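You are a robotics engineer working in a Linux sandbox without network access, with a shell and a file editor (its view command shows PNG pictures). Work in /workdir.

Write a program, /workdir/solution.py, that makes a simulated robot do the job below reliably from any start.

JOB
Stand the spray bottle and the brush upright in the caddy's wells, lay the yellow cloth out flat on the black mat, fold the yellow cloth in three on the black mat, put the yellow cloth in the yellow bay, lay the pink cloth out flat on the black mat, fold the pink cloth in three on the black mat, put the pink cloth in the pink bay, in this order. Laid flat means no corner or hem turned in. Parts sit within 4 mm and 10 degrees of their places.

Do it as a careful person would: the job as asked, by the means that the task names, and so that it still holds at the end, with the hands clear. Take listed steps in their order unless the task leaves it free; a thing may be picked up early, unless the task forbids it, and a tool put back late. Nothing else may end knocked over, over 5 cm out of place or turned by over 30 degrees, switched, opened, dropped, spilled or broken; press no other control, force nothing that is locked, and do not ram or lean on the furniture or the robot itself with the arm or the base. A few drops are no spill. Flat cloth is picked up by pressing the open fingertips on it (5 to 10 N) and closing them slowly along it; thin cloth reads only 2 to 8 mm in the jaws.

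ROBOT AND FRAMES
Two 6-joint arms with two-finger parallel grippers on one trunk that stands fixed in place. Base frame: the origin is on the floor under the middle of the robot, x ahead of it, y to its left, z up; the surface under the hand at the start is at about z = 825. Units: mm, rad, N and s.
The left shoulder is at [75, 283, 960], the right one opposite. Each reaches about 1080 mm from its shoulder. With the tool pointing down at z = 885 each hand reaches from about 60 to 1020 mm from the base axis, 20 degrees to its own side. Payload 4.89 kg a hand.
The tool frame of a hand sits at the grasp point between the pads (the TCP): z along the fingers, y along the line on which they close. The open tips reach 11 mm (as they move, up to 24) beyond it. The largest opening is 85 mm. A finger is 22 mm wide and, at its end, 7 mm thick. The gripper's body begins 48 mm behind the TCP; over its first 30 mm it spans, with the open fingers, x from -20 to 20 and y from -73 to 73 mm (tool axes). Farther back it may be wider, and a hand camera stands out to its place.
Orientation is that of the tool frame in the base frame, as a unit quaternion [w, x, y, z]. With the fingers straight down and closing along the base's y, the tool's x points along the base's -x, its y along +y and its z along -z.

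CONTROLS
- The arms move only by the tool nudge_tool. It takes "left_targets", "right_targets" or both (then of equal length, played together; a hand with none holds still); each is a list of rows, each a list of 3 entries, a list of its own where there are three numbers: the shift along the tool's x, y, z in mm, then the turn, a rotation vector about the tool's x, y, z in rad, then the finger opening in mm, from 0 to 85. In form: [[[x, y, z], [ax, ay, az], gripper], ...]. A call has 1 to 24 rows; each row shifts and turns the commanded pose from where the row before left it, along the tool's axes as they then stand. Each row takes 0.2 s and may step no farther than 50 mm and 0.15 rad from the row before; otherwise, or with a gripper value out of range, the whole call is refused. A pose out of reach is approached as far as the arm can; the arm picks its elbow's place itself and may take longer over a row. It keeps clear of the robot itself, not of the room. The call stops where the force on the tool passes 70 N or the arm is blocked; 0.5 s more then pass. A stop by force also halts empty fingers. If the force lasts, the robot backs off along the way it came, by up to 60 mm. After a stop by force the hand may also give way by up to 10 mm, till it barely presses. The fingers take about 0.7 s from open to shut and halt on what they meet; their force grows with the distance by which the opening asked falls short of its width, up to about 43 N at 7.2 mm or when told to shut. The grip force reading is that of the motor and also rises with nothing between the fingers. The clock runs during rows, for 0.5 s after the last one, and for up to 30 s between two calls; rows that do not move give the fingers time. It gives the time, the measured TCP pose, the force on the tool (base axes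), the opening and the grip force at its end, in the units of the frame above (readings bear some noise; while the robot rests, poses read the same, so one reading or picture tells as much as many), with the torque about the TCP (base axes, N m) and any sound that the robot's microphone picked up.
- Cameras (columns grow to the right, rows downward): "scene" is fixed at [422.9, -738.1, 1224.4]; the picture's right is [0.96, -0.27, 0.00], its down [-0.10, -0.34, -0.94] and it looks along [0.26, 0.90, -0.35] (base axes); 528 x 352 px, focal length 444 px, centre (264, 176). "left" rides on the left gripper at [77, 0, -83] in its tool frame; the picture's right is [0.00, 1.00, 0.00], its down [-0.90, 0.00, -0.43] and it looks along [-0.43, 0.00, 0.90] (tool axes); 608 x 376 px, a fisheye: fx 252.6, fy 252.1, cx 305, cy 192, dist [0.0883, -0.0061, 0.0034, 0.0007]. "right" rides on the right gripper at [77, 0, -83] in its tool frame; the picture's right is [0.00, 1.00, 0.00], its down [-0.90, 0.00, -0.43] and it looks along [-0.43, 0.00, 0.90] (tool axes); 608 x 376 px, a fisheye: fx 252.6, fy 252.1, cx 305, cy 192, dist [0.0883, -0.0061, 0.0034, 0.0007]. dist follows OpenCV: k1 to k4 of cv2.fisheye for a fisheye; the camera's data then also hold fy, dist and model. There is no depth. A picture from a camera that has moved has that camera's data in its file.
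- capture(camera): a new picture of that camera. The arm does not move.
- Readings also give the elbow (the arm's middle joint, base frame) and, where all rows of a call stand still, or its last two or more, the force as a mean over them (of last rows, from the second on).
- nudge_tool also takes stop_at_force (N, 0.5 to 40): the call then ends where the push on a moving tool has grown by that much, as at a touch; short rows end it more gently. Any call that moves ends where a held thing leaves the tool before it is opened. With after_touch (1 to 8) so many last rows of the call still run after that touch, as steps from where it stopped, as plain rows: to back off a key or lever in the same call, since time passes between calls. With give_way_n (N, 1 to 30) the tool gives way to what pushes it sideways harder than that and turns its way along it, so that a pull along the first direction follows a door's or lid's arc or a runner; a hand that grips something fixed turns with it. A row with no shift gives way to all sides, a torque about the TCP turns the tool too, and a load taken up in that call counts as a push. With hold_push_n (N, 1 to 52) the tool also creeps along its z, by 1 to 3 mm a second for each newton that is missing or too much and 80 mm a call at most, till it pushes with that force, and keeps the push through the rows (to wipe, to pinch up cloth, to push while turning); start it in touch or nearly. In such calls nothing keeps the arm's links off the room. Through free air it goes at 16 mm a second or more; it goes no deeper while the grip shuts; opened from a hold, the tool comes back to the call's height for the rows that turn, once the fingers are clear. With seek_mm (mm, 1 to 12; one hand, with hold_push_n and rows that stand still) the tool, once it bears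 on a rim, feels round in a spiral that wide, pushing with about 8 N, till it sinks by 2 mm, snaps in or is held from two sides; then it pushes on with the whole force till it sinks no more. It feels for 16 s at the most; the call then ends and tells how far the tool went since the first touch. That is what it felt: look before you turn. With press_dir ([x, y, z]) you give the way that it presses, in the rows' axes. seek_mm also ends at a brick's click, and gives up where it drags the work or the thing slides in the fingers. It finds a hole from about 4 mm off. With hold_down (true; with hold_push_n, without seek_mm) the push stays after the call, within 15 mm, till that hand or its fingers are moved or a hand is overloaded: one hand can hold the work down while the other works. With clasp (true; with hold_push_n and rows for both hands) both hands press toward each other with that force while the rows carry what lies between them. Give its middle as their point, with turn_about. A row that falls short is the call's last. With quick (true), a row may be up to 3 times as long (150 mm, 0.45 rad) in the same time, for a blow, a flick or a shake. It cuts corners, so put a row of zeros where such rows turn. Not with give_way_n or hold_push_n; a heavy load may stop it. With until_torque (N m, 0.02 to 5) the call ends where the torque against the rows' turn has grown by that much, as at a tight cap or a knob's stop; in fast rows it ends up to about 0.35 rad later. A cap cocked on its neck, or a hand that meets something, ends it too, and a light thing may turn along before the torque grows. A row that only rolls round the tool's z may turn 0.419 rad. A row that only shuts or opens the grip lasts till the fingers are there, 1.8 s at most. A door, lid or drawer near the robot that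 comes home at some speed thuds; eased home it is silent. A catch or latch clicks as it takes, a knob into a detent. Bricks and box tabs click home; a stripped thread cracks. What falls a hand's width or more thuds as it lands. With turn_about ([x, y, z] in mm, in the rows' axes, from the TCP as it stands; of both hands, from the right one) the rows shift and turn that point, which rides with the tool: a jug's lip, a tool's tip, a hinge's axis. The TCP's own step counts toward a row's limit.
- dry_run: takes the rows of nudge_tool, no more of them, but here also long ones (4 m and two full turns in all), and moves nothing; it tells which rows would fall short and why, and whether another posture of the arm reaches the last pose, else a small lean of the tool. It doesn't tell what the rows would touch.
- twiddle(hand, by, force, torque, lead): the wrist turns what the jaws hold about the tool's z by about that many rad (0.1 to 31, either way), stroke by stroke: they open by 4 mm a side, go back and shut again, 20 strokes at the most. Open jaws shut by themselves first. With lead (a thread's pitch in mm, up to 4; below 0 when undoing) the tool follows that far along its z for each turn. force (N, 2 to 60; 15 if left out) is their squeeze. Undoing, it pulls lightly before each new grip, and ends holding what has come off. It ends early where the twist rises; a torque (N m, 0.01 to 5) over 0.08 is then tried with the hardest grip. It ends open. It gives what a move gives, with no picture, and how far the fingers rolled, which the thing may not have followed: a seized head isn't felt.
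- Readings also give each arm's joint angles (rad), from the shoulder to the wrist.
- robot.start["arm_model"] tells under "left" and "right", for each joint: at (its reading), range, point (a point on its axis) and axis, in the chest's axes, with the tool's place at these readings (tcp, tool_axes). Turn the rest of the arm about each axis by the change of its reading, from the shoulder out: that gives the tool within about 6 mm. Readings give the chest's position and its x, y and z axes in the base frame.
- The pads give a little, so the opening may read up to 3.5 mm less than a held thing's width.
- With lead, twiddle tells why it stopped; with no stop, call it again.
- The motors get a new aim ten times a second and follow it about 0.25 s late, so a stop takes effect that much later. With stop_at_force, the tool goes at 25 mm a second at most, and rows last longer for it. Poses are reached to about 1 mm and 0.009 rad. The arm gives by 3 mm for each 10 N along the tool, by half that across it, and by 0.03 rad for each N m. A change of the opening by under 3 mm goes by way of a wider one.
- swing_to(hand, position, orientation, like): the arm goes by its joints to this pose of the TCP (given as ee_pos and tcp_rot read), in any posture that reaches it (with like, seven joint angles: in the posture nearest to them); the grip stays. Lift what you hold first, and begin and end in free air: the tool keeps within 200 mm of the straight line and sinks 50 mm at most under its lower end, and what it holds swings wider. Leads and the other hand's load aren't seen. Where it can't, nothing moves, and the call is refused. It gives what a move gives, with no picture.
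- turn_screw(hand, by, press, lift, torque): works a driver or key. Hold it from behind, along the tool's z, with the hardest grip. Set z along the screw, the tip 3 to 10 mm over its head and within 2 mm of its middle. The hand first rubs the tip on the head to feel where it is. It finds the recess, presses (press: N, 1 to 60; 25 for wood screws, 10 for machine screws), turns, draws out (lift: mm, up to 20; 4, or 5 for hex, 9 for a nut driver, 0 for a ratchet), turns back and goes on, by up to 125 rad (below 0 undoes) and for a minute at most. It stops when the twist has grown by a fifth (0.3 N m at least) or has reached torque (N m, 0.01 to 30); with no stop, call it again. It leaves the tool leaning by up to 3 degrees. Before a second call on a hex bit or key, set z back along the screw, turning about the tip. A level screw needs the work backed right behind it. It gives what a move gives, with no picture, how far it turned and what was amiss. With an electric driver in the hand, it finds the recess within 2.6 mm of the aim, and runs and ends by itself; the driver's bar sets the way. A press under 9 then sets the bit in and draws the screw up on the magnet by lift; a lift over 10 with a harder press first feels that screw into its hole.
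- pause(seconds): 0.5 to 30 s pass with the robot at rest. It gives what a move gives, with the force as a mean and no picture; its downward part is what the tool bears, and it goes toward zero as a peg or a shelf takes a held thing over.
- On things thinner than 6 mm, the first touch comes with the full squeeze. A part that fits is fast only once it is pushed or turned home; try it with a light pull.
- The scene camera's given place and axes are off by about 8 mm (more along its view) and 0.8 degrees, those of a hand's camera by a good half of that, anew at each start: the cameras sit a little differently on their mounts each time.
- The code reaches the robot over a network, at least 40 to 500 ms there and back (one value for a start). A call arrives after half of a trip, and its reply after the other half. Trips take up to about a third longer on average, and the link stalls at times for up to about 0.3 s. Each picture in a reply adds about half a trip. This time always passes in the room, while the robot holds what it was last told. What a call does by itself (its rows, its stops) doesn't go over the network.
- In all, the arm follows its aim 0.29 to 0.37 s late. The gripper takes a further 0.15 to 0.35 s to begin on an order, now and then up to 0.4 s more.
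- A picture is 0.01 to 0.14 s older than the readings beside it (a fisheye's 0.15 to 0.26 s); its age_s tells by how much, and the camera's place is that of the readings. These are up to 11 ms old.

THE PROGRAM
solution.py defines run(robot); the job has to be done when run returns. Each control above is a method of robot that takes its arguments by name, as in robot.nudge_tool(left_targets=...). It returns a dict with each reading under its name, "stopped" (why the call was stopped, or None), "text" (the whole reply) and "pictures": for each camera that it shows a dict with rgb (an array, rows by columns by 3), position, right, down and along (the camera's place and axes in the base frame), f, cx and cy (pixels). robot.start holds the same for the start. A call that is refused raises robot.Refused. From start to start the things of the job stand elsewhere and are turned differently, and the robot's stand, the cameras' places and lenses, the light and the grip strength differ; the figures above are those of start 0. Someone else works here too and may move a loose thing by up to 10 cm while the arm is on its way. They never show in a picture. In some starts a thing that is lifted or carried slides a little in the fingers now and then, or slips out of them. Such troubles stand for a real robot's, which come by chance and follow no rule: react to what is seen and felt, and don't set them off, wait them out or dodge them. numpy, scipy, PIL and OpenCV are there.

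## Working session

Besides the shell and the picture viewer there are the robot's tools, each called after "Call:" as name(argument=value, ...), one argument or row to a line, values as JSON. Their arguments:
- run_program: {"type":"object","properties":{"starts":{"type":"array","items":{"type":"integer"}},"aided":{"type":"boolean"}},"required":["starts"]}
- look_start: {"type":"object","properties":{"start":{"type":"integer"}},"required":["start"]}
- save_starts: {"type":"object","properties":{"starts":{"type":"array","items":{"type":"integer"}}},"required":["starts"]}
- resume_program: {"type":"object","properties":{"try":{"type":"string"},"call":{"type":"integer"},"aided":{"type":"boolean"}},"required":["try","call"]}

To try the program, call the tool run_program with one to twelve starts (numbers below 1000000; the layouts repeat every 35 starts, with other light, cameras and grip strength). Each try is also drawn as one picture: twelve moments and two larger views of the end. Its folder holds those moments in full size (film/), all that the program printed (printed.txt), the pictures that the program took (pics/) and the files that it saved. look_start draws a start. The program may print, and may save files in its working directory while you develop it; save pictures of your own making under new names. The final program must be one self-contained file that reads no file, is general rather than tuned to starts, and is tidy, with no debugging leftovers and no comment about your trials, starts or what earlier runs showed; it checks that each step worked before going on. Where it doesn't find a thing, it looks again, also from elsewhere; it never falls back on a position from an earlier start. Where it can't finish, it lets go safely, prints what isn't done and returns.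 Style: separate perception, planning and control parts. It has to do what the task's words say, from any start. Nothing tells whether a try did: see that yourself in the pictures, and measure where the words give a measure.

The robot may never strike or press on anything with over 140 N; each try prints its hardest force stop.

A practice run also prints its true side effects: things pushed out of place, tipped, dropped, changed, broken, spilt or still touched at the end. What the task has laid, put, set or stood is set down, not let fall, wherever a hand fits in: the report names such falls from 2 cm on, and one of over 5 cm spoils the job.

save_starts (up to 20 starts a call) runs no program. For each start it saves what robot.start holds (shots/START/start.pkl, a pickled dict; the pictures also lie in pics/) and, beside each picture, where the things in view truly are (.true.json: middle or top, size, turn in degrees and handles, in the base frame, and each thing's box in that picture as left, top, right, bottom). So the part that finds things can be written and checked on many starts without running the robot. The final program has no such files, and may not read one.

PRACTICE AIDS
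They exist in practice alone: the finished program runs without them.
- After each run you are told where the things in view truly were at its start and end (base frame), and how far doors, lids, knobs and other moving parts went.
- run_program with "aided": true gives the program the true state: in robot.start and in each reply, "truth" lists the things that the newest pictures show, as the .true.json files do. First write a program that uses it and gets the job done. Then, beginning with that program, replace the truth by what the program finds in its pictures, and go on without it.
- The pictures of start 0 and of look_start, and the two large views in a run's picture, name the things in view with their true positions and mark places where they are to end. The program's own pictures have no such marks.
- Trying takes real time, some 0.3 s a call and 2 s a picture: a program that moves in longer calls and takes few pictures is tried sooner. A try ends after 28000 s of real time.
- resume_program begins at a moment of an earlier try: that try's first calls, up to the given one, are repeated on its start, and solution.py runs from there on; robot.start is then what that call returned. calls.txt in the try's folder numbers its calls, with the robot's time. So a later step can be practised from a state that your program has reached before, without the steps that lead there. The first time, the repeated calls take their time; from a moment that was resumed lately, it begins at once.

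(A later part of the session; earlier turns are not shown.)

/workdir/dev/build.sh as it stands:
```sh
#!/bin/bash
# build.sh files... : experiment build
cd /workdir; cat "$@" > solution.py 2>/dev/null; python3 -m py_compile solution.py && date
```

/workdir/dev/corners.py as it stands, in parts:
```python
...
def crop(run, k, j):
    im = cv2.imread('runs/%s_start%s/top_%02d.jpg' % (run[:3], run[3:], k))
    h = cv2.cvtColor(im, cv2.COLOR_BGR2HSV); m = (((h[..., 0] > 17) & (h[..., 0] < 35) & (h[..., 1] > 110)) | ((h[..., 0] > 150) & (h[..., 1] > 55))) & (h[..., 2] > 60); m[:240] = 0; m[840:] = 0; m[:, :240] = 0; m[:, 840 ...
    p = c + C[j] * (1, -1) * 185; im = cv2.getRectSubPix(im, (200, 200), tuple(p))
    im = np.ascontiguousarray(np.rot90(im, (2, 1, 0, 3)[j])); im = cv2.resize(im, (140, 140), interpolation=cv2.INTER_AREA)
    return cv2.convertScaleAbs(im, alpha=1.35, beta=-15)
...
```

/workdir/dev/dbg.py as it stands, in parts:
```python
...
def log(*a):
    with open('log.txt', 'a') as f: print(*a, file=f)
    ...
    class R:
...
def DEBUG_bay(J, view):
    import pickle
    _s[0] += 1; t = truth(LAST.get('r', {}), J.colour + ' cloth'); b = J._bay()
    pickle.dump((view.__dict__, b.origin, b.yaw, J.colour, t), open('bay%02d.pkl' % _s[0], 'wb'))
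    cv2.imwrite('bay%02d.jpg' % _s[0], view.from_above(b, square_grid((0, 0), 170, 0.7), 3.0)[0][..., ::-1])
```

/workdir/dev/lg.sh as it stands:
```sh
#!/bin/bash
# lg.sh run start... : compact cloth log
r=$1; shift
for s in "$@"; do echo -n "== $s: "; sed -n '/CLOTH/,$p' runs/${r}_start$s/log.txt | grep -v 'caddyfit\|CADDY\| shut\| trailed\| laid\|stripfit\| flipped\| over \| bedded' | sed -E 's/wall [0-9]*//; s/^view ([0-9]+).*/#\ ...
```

View /tmp/b.png

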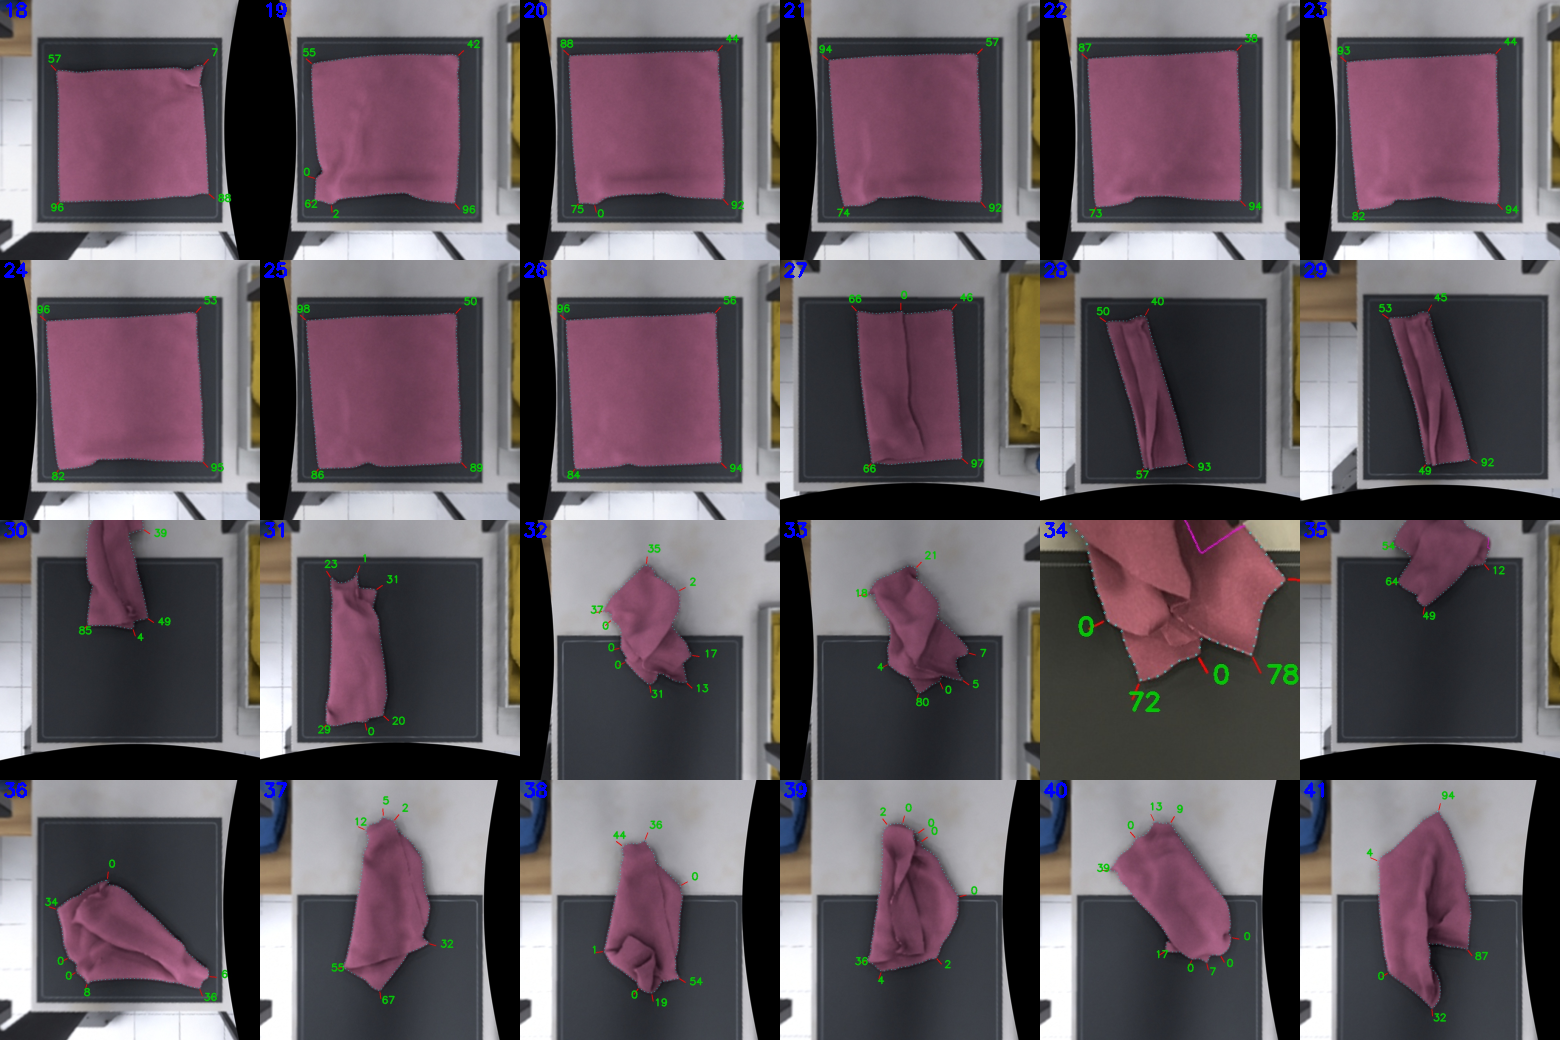

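View /tmp/a.png

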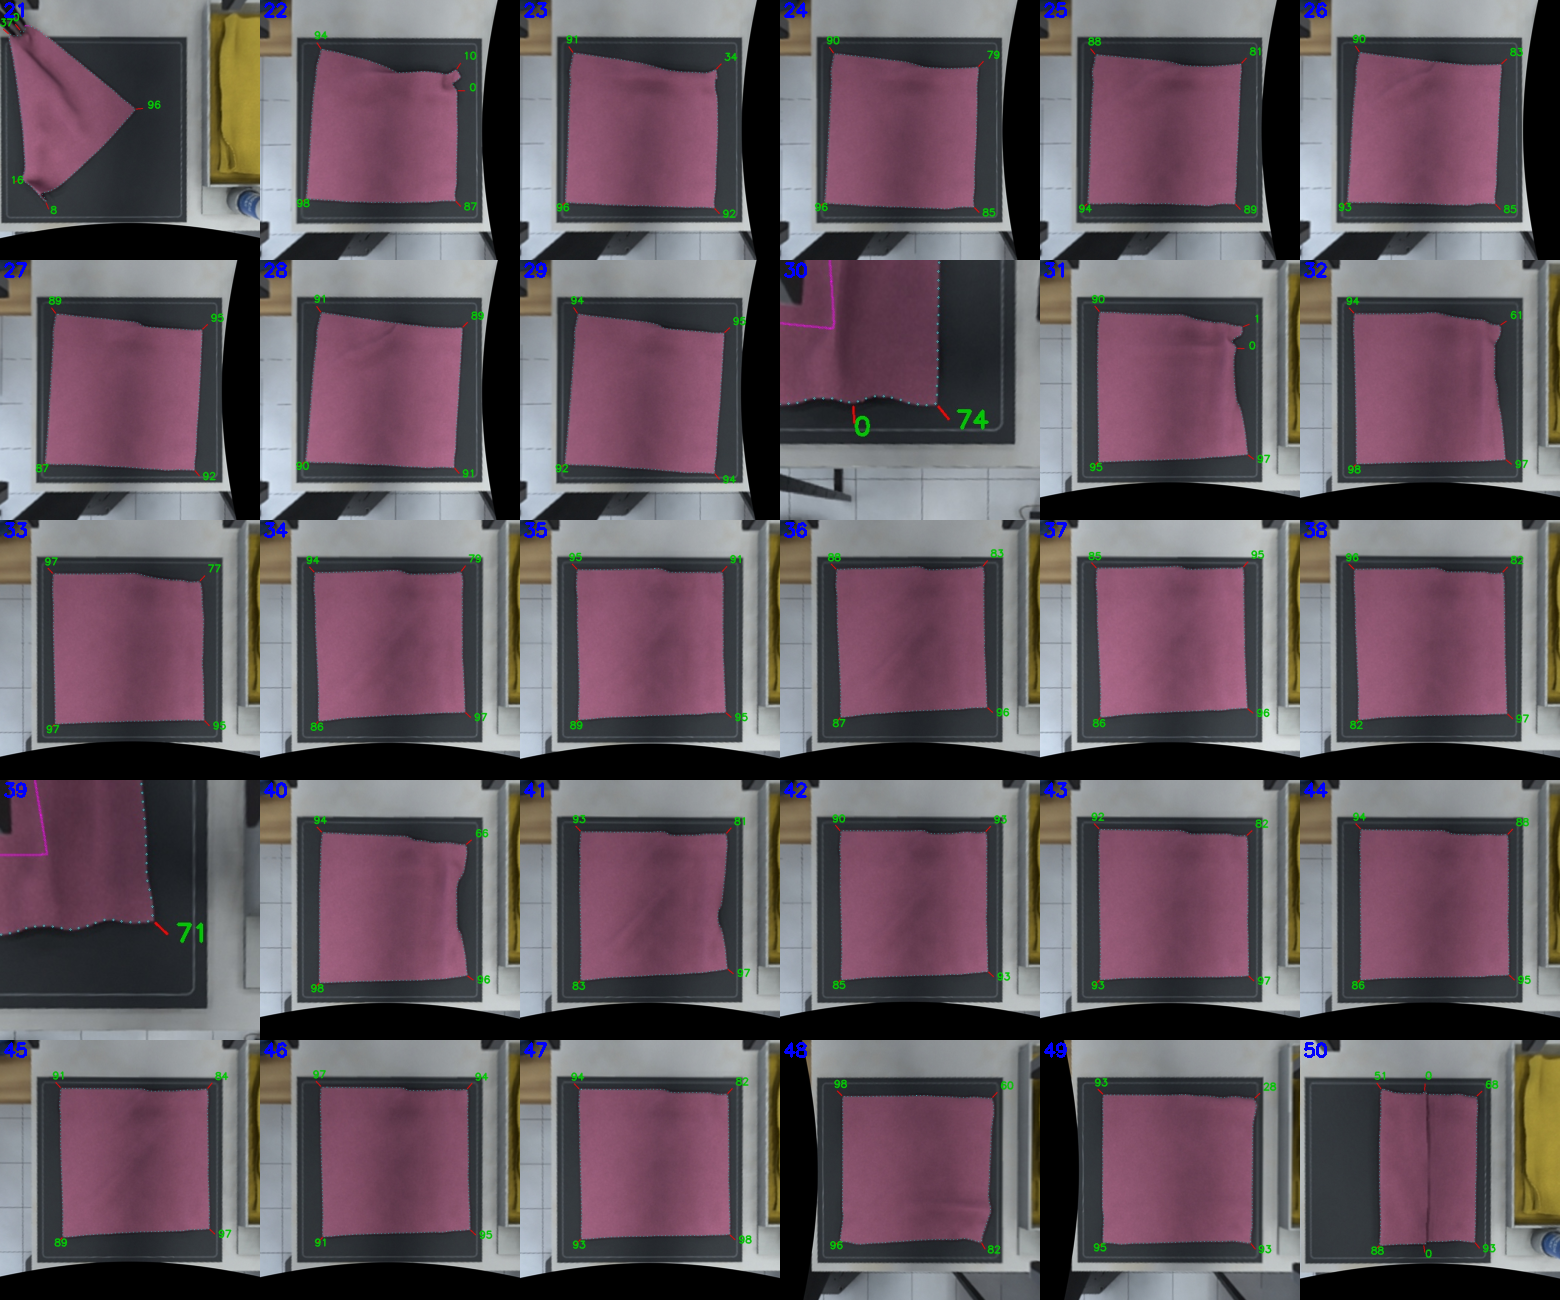

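```bash
cd /workdir; for s in 1173 1175; do sed -n '/CLOTH pink/,$p' runs/021_start$s/log.txt > /tmp/l.txt; mkdir -p runs/tmp_start$s; cp /tmp/l.txt runs/tmp_start$s/log.txt; W=52 dev/lg.sh tmp $s | cut -c1-1500; done; grep -h 'strip Strip\|INBAY\|HANG\|bedded' runs/021_start1172/log.txt runs/021_start1173/log.txt | cut -c1-170; cat > dev/sheet.py <<'E'
import sys, cv2, numpy as np
size, cols = int(sys.argv[1]), int(sys.argv[2]); ims = []
for a in sys.argv[3:]:
    run, ks = a.split(':')
    for k in ks.split(','):
        for j in (range(int(k.split('-')[0]), int(k.split('-')[1]) + 1) if '-' in k else [k]):
            name = 'bay%02d.jpg' % int(j[1:]) if str(j)[0] == 'b' else 'top_%02d.jpg' % int(j)
            im = cv2.imread('/workdir/runs/%s_start%s/%s' % (run[:3], run[3:], name))
            if im is None: continue
            n = im.shape[0]; c = int(n * 0.16) * (name[0] == 't'); im = cv2.resize(im[c:n - c, c:n - c], (size, size), interpolation=cv2.INTER_AREA)
            cv2.putText(im, '%s:%s' % (run[3:], j), (3, 14), 0, 0.5, (255, 255, 0), 1); ims.append(im)
while len(ims) % cols: ims.append(np.zeros_like(ims[0]))
cv2.imwrite('/tmp/a.png', np.vstack([np.hstack(ims[i:i + cols]) for i in range(0, len(ims), cols)]))
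E
ls runs/021_start1172/bay*.jpg runs/021_start1173/bay*.jpg
```

```text
== 1173: CLOTH pink;#14;#15;ONE 0.86 4.0;p 3.0 ;#16;DIAG 0.72 d 258 [-1 -0] QQ 0.0;p 2.0 ;T247;#17;SECOND 0.83 d 201 [0 1] PP 0.0;p 2.8 ;T203;#18;B[-1 6 7 1][74 78 33 86] m17.9 c244 .952 TRUE [-6.5 ;SL;#19;B[0 3 1 3][83 93 91 75] m3.2 c0 1.009 TRUE [-7.9 2.6;FLAT None t 483.4 ;p 1.6 2.6 ;#20;FOLDED [29.5 3.4] [169 248] -0.4 14.5 False TRUE [19;p 2.4 3.0 ;#21;FOLDED [-6.6 6.2] [82 254] -0.3 7.8 True TRUE [-6.5 ;STRIP;p 2.4 2.8 ; hoisted 2.4 2.8 ;HANG [64 8] TRUE [86.2 42.8 67 ] top 136 87-7168 112; strip Stripcentre=[11.93 -7.07] angle=-0.0872664625;INBAY [11.9 -7.1] -5.0 0 TRUE [10.2 -7.5 9 ] top 29 ;NUDGE; strip Stripcentre=[1.58 1.42] angle=-0.052359877559;INBAY None 0 TRUE [5.4 -4.3 8 ] top 30 -33-11230 32-;FETCH [367 -22];p 1.9 ;#22;#23;ONE 0.95 0.0;p 2.5 ;#24;DIAG 0.96 d 257 [-1 -0] QQ 0.0;p 2.7 ;T248;#25;#26;DIAG 0.89 d 264 [-1 -0] QQ 0.0;p 2.9 ;T249;#27;SECOND 0.52 d 189 [0 1] PP 0.0;p 2.9 ;T211;#28;B[6 4 -11 7][34 88 88 78] m21.0 c0 .938 TRUE [8.4 3.;SL;#29;B[8 -3 -7 -2][38 92 85 74] m17.7 c0 .898 TRUE [5.6 8;SL;#30;B[7 0 -4 8][38 92 77 68] m15.8 c33 .914 TRUE [5.6 10;SL;#31;B[8 -3 -7 -1][35 89 92 69] m16.8 c0 .906 TRUE [5.6 1;SL;#32;B[6 -1 -9 1][28 94 87 63] m20.0 c0 .917 TRUE [4.1 7.;UNROLL -1 -1 False;#33;B[11 -2 -10 0][27 95 89 63] m20.1 c0 .904 TRUE [4.1 ;UNROLL -1 -1 False;#34;B[10 -2 -9 2][41 95 90 79] m20.8 c0 .905 TRUE [4.1 8;SL;#35;HEM 0.92 [93 -109] 0.96] [1 0] PP;p 1.8 2.4 ;T208;#36;HEM 0.88 [72 -105] 0.82] [1 0] PP;p 2.6 1.4 ;T208;#37;ONE 0.93 0.0;p 2.4 ;
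== 1175: CLOTH pink;#14;#15;ONE 0.69 0.0;p 2.9 ;#16;DIAG 0.81 d 255 [-1 -0] QQ 0.0;p 3.1 ;T247;#17;SECOND 0.81 d 179 [1 0] QP 0.0;p 1.0 ;T185;#18;ONE 0.65 0.0; !! SHORT stopped in row 2 left hand: the held thing;stopped in row 2 left hand: the held thing left the ;p 0.0 ;RETRY left 0.58 1;p 0.0 ;#20;ONE 0.7 0.0;p 0.1 ;RETRY left 0.64 1;p 0.0 ;#22;ONE 0.7 0.0;p 2.3 ;#23;DIAG 0.94 d 262 [-1 -0] QQ 0.0;p 2.7 ;T251;#24;SECOND 0.87 d 199 [0 1] PP 0.0;p 2.3 ;T204;#25;B[11 1 -7 4][4 93 75 31] m22.2 c96 .901 TRUE [-8.5 -;SL;#26;B[13 -7 -5 -11][6 84 83 13] m25.8 c121 .863 TRUE [-5;HEM 0.82 [80 -116] 0.83] [1 0] PP;p 2.8 2.9 ;T207;#27;B[13 -2 5 -2][4 93 66 94] m9.5 c0 .989 TRUE [10.6 2.;UNROLL -1 -1 False;#28;B[24 -2 4 -2][2 92 81 94] m16.8 c1 .968 TRUE [12 2.8;HEM 0.8 [112 -101] 0.92] [1 0] PP;p 2.5 2.7 ;T207;#29;B[15 -4 8 -1][4 96 78 89] m19.0 c234 .941 TRUE [9.9 ;UNROLL -1 -1 False;#30;B[24 -4 7 -2][3 97 81 86] m18.9 c288 .923 TRUE [10.6;HEM 0.78 [111 -99] 0.97] [1 0] PP;p 2.3 2.9 ;T206;#31;B[15 -1 1 -1][3 97 98 94] m11.4 c0 .987 TRUE [12.7 -;p 2.4 2.7 ;#32;FOLDED [46.6 0.8] [167 251] -0.6 4.2 False TRUE [36.;p 2.1 2.7 ;#33;FOLDED [8.6 6.1] [80 250] -0.7 5.0 True TRUE [9.9 4.;STRIP;p 3.8 3.6 ; hoisted 3.8 3.7 ;HANG [2 -4] TRUE [103.3 53 95 ] top 135 87-62116 134; strip Stripcentre=[5.07 1.24] angle=-0.052359877559;INBAY [5.1 1.2] -3.0 0 TRUE [5.9 0.7 7 ] top 24 -33-;NUDGE; strip Stripcentre=[2.52 -0.37] angle=0.052359877559;INBAY [2.5 -0.4] 3.0 0 TRUE [2.9 -0.3 6 ] top 22 -31;DONE p
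HANG [-10.  16.] TRUE [96.8 49.1 93. ] top 134 77,-74,105 109,-72,84 113,176,65 90,174,118
 bedded t 333.3 l w5.4 r w2.8 wall 1233
   strip Strip(centre=array([ 9.5, -4.5]), angle=np.float64(0.0)) [21. 12. 63. 43.]
INBAY (array([ 9.5, -4.5]), np.float64(0.0)) 0 TRUE [-6.2 -4.1  9. ] top 31 -37,-125,16 28,-127,2 29,122,2 -37,113,28
   strip Strip(centre=array([-6.03, -0.79]), angle=np.float64(-0.03490658503988659)) [40. 22. 45. 57.]
INBAY (array([-6. , -0.8]), np.float64(-2.0)) 0 TRUE [-10.2  -1.7   8. ] top 31 -46,-124,9 22,-123,16 29,121,1 -42,114,27
   strip Strip(centre=array([-10.94,  -1.88]), angle=np.float64(0.03490658503988659)) [ 3. 24. 32. 34.]
INBAY (array([-10.9,  -1.9]), np.float64(2.0)) 0 TRUE [-8.4 -1.5  7. ] top 28 -46,-124,10 28,-123,9 26,120,1 -46,112,26
HANG [54.  8.] TRUE [91.9 38.5 68. ] top 134 89,-71,81 125,-79,80 90,166,98 24,119,5
 bedded t 604.6 l w2.1 r w3.3 wall 2183
   strip Strip(centre=array([15.98, -8.68]), angle=np.float64(0.05235987755982989)) [ 1. 28.  9.  7.]
INBAY None 0 TRUE [ 14.1 -13.2   8. ] top 34 -24,-122,13 35,-133,15 43,112,12 -27,112,12
HANG [-4.  6.] TRUE [92.5 52.  82. ] top 134 81,-70,62 98,-71,55 111,174,63 88,175,58
 bedded t 354.1 l w3.3 r w3.3 wall 1291
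   strip Strip(centre=array([ 5.58, -2.31]), angle=np.float64(0.03490658503988659)) [18. 33. 40. 37.]
INBAY (array([ 5.6, -2.3]), np.float64(2.0)) 0 TRUE [-1.8 -0.3  5. ] top 32 -44,-119,13 34,-124,1 35,122,1 -41,117,14
   strip Strip(centre=array([-0.5,  1. ]), angle=np.float64(0.0)) [23. 48. 41. 48.]
INBAY (array([-0.5,  1. ]), np.float64(0.0)) 0 TRUE [-3.6  0.2  5. ] top 30 -45,-118,14 30,-122,11 36,121,16 -39,124,13
HANG [64.  8.] TRUE [86.2 42.8 67. ] top 136 87,-71,68 112,-78,69 90,166,102 18,134,1
 bedded t 571.6 l w2.4 r w2.8 wall 2111
   strip Strip(centre=array([11.93, -7.07]), angle=np.float64(-0.08726646259971647)) [ 6. 24. 28. 14.]
INBAY (array([11.9, -7.1]), np.float64(-5.0)) 0 TRUE [10.2 -7.5  9. ] top 29 -28,-120,29 36,-128,15 34,114,15 -23,114,14
   strip Strip(centre=array([1.58, 1.42]), angle=np.float64(-0.05235987755982989)) [ 5. 29.  5. 40.]
INBAY None 0 TRUE [ 5.4 -4.3  8. ] top 30 -33,-112,30 32,-121,13 35,115,14 -30,114,1
runs/021_start1172/bay01.jpg
runs/021_start1172/bay02.jpg
runs/021_start1172/bay03.jpg
runs/021_start1172/bay04.jpg
runs/021_start1172/bay05.jpg
runs/021_start1172/bay06.jpg
runs/021_start1172/bay07.jpg
runs/021_start1172/bay08.jpg
runs/021_start1172/bay09.jpg
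runs/021_start1173/bay01.jpg
runs/021_start1173/bay02.jpg
runs/021_start1173/bay03.jpg
runs/021_start1173/bay04.jpg
runs/021_start1173/bay05.jpg
runs/021_start1173/bay06.jpg
runs/021_start1173/bay07.jpg
runs/021_start1173/bay08.jpg
runs/021_start1173/bay09.jpg
```

```bash
cd /workdir; python3 dev/sheet.py 270 6 0211172:23-25,b9,b3,b4,b5 0211173:19-21,b8,b9,28,33,36 0211175:18,25-28,31 0211174:20,24,28
```

```text
(no output)
```

View /tmp/a.png

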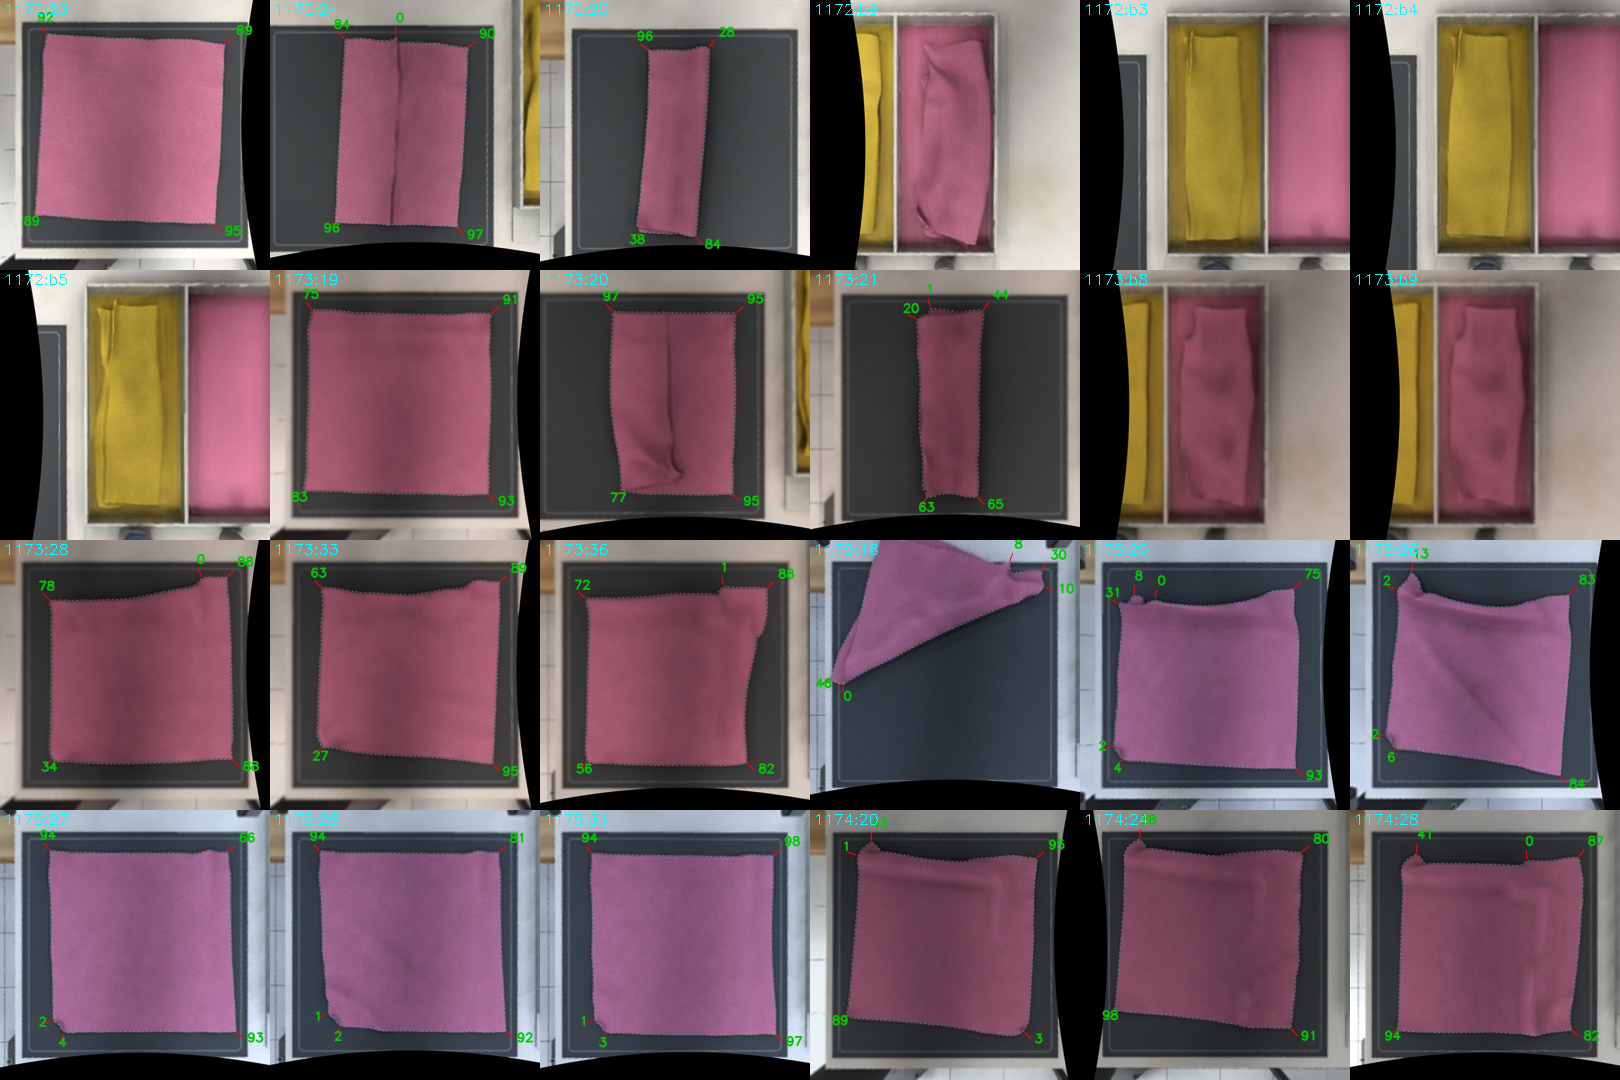

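```bash
cd /workdir; cat > dev/scoops.py <<'E'
import re, glob, sys, numpy as np
for f in sorted(sum((glob.glob('runs/%s_*/log.txt' % r) for r in sys.argv[1:]), [])):
    L = open(f).read().split('\n'); col = ''; F = []; w = ''
    for i, l in enumerate(L):
        if l.startswith('CLOTH'): col = l[6]
        if l.startswith(('FOLDED', 'AGAIN')):
            g = re.findall(r'\[([^\]]*)\]', l); n = lambda s: np.array([float(x) for x in s.split()])
            ang = float(l.split(']')[2].split()[0]); c = np.array([[float(x) for x in p.split(',')] for p in l.split('top')[1].split()[1:]]) if 'top' in l else None
            F.append((n(g[0]), n(g[1]), ang, c, float(l.split(']')[2].split()[1])))
        if 'hoisted' in l: w = ' '.join(l.split()[4:8:2])
        if l.startswith('HANG') and F[-1][3] is not None:
            c0, size, ang, c, mis = F[-1]; a = np.radians(ang); R = np.array([[np.cos(a), np.sin(a)], [-np.sin(a), np.cos(a)]])
            loc = (c[:, :2] - c0) @ R.T; loc[:, 0] += size[0] / 2
            left = sorted(np.c_[loc, c[:, 2]][loc[:, 1] > 0].tolist()); right = sorted(np.c_[loc, c[:, 2]][loc[:, 1] < 0].tolist())
            hs = [p.split(',') for p in l.split('top')[1].split()[1:]]
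            s = lambda P: ' '.join('%3.0f/%2.0f' % (p[0], p[2]) for p in P)
            ib = [x for x in L[i:i + 12] if x.startswith('INBAY')]
            print(f[14:18], col, 'w1 %3.0f w2 %2.0f m%4.1f' % (F[-2][1][0], size[0], mis), '| L', s(left), '| R', s(right), '|', w, '|', l.split('TRUE')[0][5:], 'hL', sorted(int(h[2]) for h in hs if int(h[1]) > 50), 'hR', sorted(int(h[2]) for h in hs if int(h[1]) <= 50), ib and re.sub(r'.*TRUE (\[.*\] top \d+).*', r'\1', ib[0]))
E
python3 dev/scoops.py 019 020 021
```

```text
1155 y w1 168 w2 82 m 5.2 | L   2/ 1  79/ 2 | R  -1/ 2  76/16 | w4.5 w4.2 | [ 2. -2.]  hL [60, 117] hR [63, 64] []
1156 y w1  86 w2 85 m 6.5 | L   5/11  80/ 3 | R   8/ 5  79/ 7 | w3.5 w3.7 | [-14.   8.]  hL [68, 117] hR [67, 73] []
1156 y w1 168 w2 82 m 4.5 | L  -1/ 9  82/10 | R   3/ 1  80/ 2 | w2.8 w3.7 | [ 6. 32.]  hL [58, 100] hR [70, 94] [5.4 0.6 8. ] top 33
1157 y w1 162 w2 82 m 6.4 | L   0/ 3  75/ 2 | R   1/ 3  75/ 9 | w3.2 w3.2 | [-12.  16.]  hL [73, 89] hR [69, 76] [-1.4  5.   6. ] top 24
1158 y w1  83 w2 87 m 5.5 | L  -2/ 2  87/13 | R  -0/10  84/ 8 | w3.5 w3.2 | [ 0. 68.]  hL [56, 107] hR [16, 94] [7.6 7.1 8. ] top 22
1158 y w1  92 w2 93 m 6.7 | L   5/ 7  87/10 | R   1/11  90/17 | w2.1 w3.8 | [ 70. -16.]  hL [23, 95] hR [70, 103] [ 1.  -3.5  6. ] top 23
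1159 y w1 164 w2 83 m 5.1 | L   2/ 3  77/ 1 | R   1/ 2  75/ 2 | w2.8 w11.2 | [-6.  4.]  hL [72, 106] hR [61, 66] [5.4 1.6 5. ] top 20
1160 y w1 169 w2 81 m 6.1 | L  -0/ 1  77/ 3 | R   0/ 1  78/17 | w11.6 w3.4 | [ 6. -4.]  hL [66, 114] hR [67, 97] []
1161 y w1  83 w2 86 m 6.5 | L   4/17  85/11 | R   1/ 9  85/ 9 | w2.5 w2.9 | [-4. 20.]  hL [50, 106] hR [51, 77] [ 8.7 -2.5  7. ] top 33
1162 y w1 167 w2 89 m 9.9 | L   1/ 7  85/13 | R   2/ 1  80/ 1 | w3.3 w7.1 | [-0.  2.]  hL [70, 119] hR [77, 79] [-2.1 -8.4  6. ] top 29
1163 y w1 163 w2 81 m 4.1 | L   1/ 1  79/ 3 | R   4/12  74/16 | w7.2 w2.7 | [-4. -2.]  hL [74, 87] hR [57, 104] [-1.5  0.1  6. ] top 30
1163 y w1  82 w2 81 m 7.7 | L  -1/ 1  75/ 1 | R   4/34  68/16 | w7.3 w3.4 | [-2.  4.]  hL [62, 106] hR [81, 82] [-0.4 -0.4  6. ] top 27
1164 y w1 162 w2 84 m 6.2 | L   9/12  76/ 2 | R  -1/12  83/ 4 | w2.6 w2.8 | [ 6. -2.]  hL [63, 77] hR [49, 105] [7.3 0.5 6. ] top 23
1165 y w1 167 w2 81 m 6.6 | L   0/ 1  76/ 1 | R   2/ 3  77/ 2 | w2.8 w2.6 | [20. -6.]  hL [88, 94] hR [57, 121] [11.4  4.5  7. ] top 41
1167 y w1 169 w2 80 m 4.8 | L  -3/10  76/ 1 | R   1/ 5  74/ 1 | w3.3 w2.7 | [4. 2.]  hL [61, 67] hR [66, 77] [2.4 0.4 7. ] top 22
1167 p w1 167 w2 82 m 6.0 | L   0/ 1  77/ 1 | R  -3/ 2  79/16 | w5.3 w3.4 | [ 20. -12.]  hL [89, 105] hR [72, 116] [-4.4 -1.8  9. ] top 28
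1168 y w1 162 w2 79 m 8.0 | L   0/ 8  72/ 1 | R   9/12  74/ 2 | w2.9 w2.8 | [-0. -0.]  hL [71, 98] hR [86, 95] [-2.5  2.5  6. ] top 26
1168 p w1 167 w2 84 m 5.1 | L   1/ 2  76/ 2 | R  -1/ 1  81/16 | w4.5 w4.8 | [  6. -14.]  hL [81, 92] hR [65, 114] [-2.7 -0.4  7. ] top 36
1169 y w1 169 w2 81 m 4.6 | L   0/ 2  78/ 2 | R   1/ 1  78/ 1 | w2.8 w6.3 | [10. -6.]  hL [56, 61] hR [68, 106] [ 0.9 -2.2  9. ] top 28
1169 p w1 167 w2 80 m 8.0 | L   1/ 2  77/ 3 | R  -1/ 1  77/ 1 | w4.1 w7.0 | [14.  0.]  hL [86, 105] hR [68, 108] [-1.4  0.1 10. ] top 25
1170 y w1 169 w2 82 m 4.8 | L   0/ 2  78/ 1 | R   3/ 1  81/ 1 | w7.7 w3.7 | [-4.  6.]  hL [72, 105] hR [80, 92] [ 1.9 -1.3  8. ] top 29
1171 y w1 167 w2 81 m 4.5 | L   2/ 3  78/ 4 | R   1/ 1  78/ 1 | w3.6 w7.3 | [10. -2.]  hL [60, 61] hR [70, 113] [-1.7 -2.   8. ] top 32
1171 p w1 161 w2 86 m 4.9 | L   3/13  79/14 | R  -1/11  84/ 4 | w3.2 w3.3 | [6. 4.]  hL [61, 61] hR [52, 103] [2.3 0.3 5. ] top 25
1172 y w1 160 w2 88 m 6.9 | L   6/ 3  82/ 2 | R  -1/ 7  85/ 7 | w5.4 w5.0 | [-10.  16.]  hL [65, 118] hR [84, 105] [-6.2 -4.1  9. ] top 31
1172 p w1 169 w2 82 m 5.7 | L  -2/ 7  79/ 8 | R   1/ 1  78/ 4 | w3.4 w3.3 | [54.  8.]  hL [5, 98] hR [80, 81] [ 14.1 -13.2   8. ] top 34
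1173 y w1 164 w2 88 m 6.5 | L   3/ 5  76/ 1 | R  -1/11  85/ 4 | w3.3 w3.3 | [-4.  6.]  hL [58, 63] hR [55, 62] [-1.8 -0.3  5. ] top 32
1173 p w1 169 w2 82 m 7.8 | L  -3/ 2  80/11 | R   5/ 1  76/11 | w2.4 w2.8 | [64.  8.]  hL [1, 102] hR [68, 69] [10.2 -7.5  9. ] top 29
1174 y w1 169 w2 82 m 3.6 | L   5/ 2  82/ 3 | R   4/15  77/ 1 | w3.1 w4.1 | [-4. 10.]  hL [46, 96] hR [65, 66] [ 2.8 -3.   7. ] top 28
1174 p w1 165 w2 81 m 3.7 | L   2/ 1  79/ 2 | R   4/ 1  80/ 2 | w3.5 w4.0 | [10. 10.]  hL [63, 102] hR [69, 82] [ 0.4 -0.9  8. ] top 34
1175 y w1 170 w2 81 m10.4 | L  -9/ 5  81/ 5 | R   1/ 7  75/ 1 | w3.4 w3.8 | [-6.  4.]  hL [59, 110] hR [62, 64] [-3.1  1.9  8. ] top 29
1175 p w1 167 w2 80 m 5.0 | L   1/ 1  78/ 2 | R   2/ 1  79/ 3 | w3.8 w3.7 | [ 2. -4.]  hL [83, 131] hR [100, 116] [5.9 0.7 7. ] top 24
1176 y w1  83 w2 81 m 7.7 | L   3/14  81/ 9 | R   1/14  78/11 | w2.8 w3.0 | [ 0. 10.]  hL [63, 104] hR [65, 134] [-0.3 -2.9  6. ] top 20
1176 p w1 172 w2 89 m 4.2 | L   2/ 8  89/ 7 | R   6/21  85/ 2 | w3.0 w2.8 | [ 6. 20.]  hL [44, 57] hR [66, 81] [-0.2 -3.1  6. ] top 34
1177 y w1 167 w2 84 m 3.4 | L  -1/ 9  80/12 | R   1/ 1  78/ 1 | w2.9 w4.2 | [2. 8.]  hL [64, 92] hR [68, 68] [-3.6 -2.9  5. ] top 38
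1177 p w1 165 w2 90 m 3.3 | L   0/10  86/ 4 | R  -2/ 2  85/10 | w3.2 w3.0 | [-2. 20.]  hL [50, 117] hR [75, 85] [ 3.3 -3.2  6. ] top 37
1178 y w1 165 w2 80 m 8.4 | L  10/16  73/ 4 | R   2/11  76/15 | w3.6 w3.1 | [10. -6.]  hL [75, 82] hR [66, 120] [ 5.  -2.7  6. ] top 20
1178 p w1 159 w2 87 m 3.4 | L  -0/15  84/ 2 | R   1/13  82/ 2 | w3.1 w3.0 | [4. 2.]  hL [48, 58] hR [52, 75] [2.7 0.2 6. ] top 27
```

```bash
cd /workdir; wc -l src/*; cat dev/b.sh; cat dev/e0.py; ls runs | tail -20
```

```text
   114 src/10_geometry.py
   169 src/20_camera.py
   261 src/21_cloth.py
   238 src/22_things.py
   112 src/30_arms.py
   128 src/31_holds.py
   232 src/32_grips.py
   111 src/40_control.py
    77 src/41_bench.py
   103 src/42_thing_hand.py
   269 src/43_cloth_hands.py
    68 src/50_scene.py
   168 src/51_things_job.py
   312 src/52_cloth_job.py
    41 src/60_run.py
  2403 total
#!/bin/bash
cd /workdir; dev/build.sh src/[0-9]*.py "$@"
MOST_SECONDS = 1400.0
020_start1164
020_start1165
020_start1166
021_start1167
021_start1168
021_start1169
021_start1170
021_start1171
021_start1172
021_start1173
021_start1174
021_start1175
021_start1176
021_start1177
021_start1178
tmp_start1170
tmp_start1171
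tmp_start1172
tmp_start1173
tmp_start1175
```

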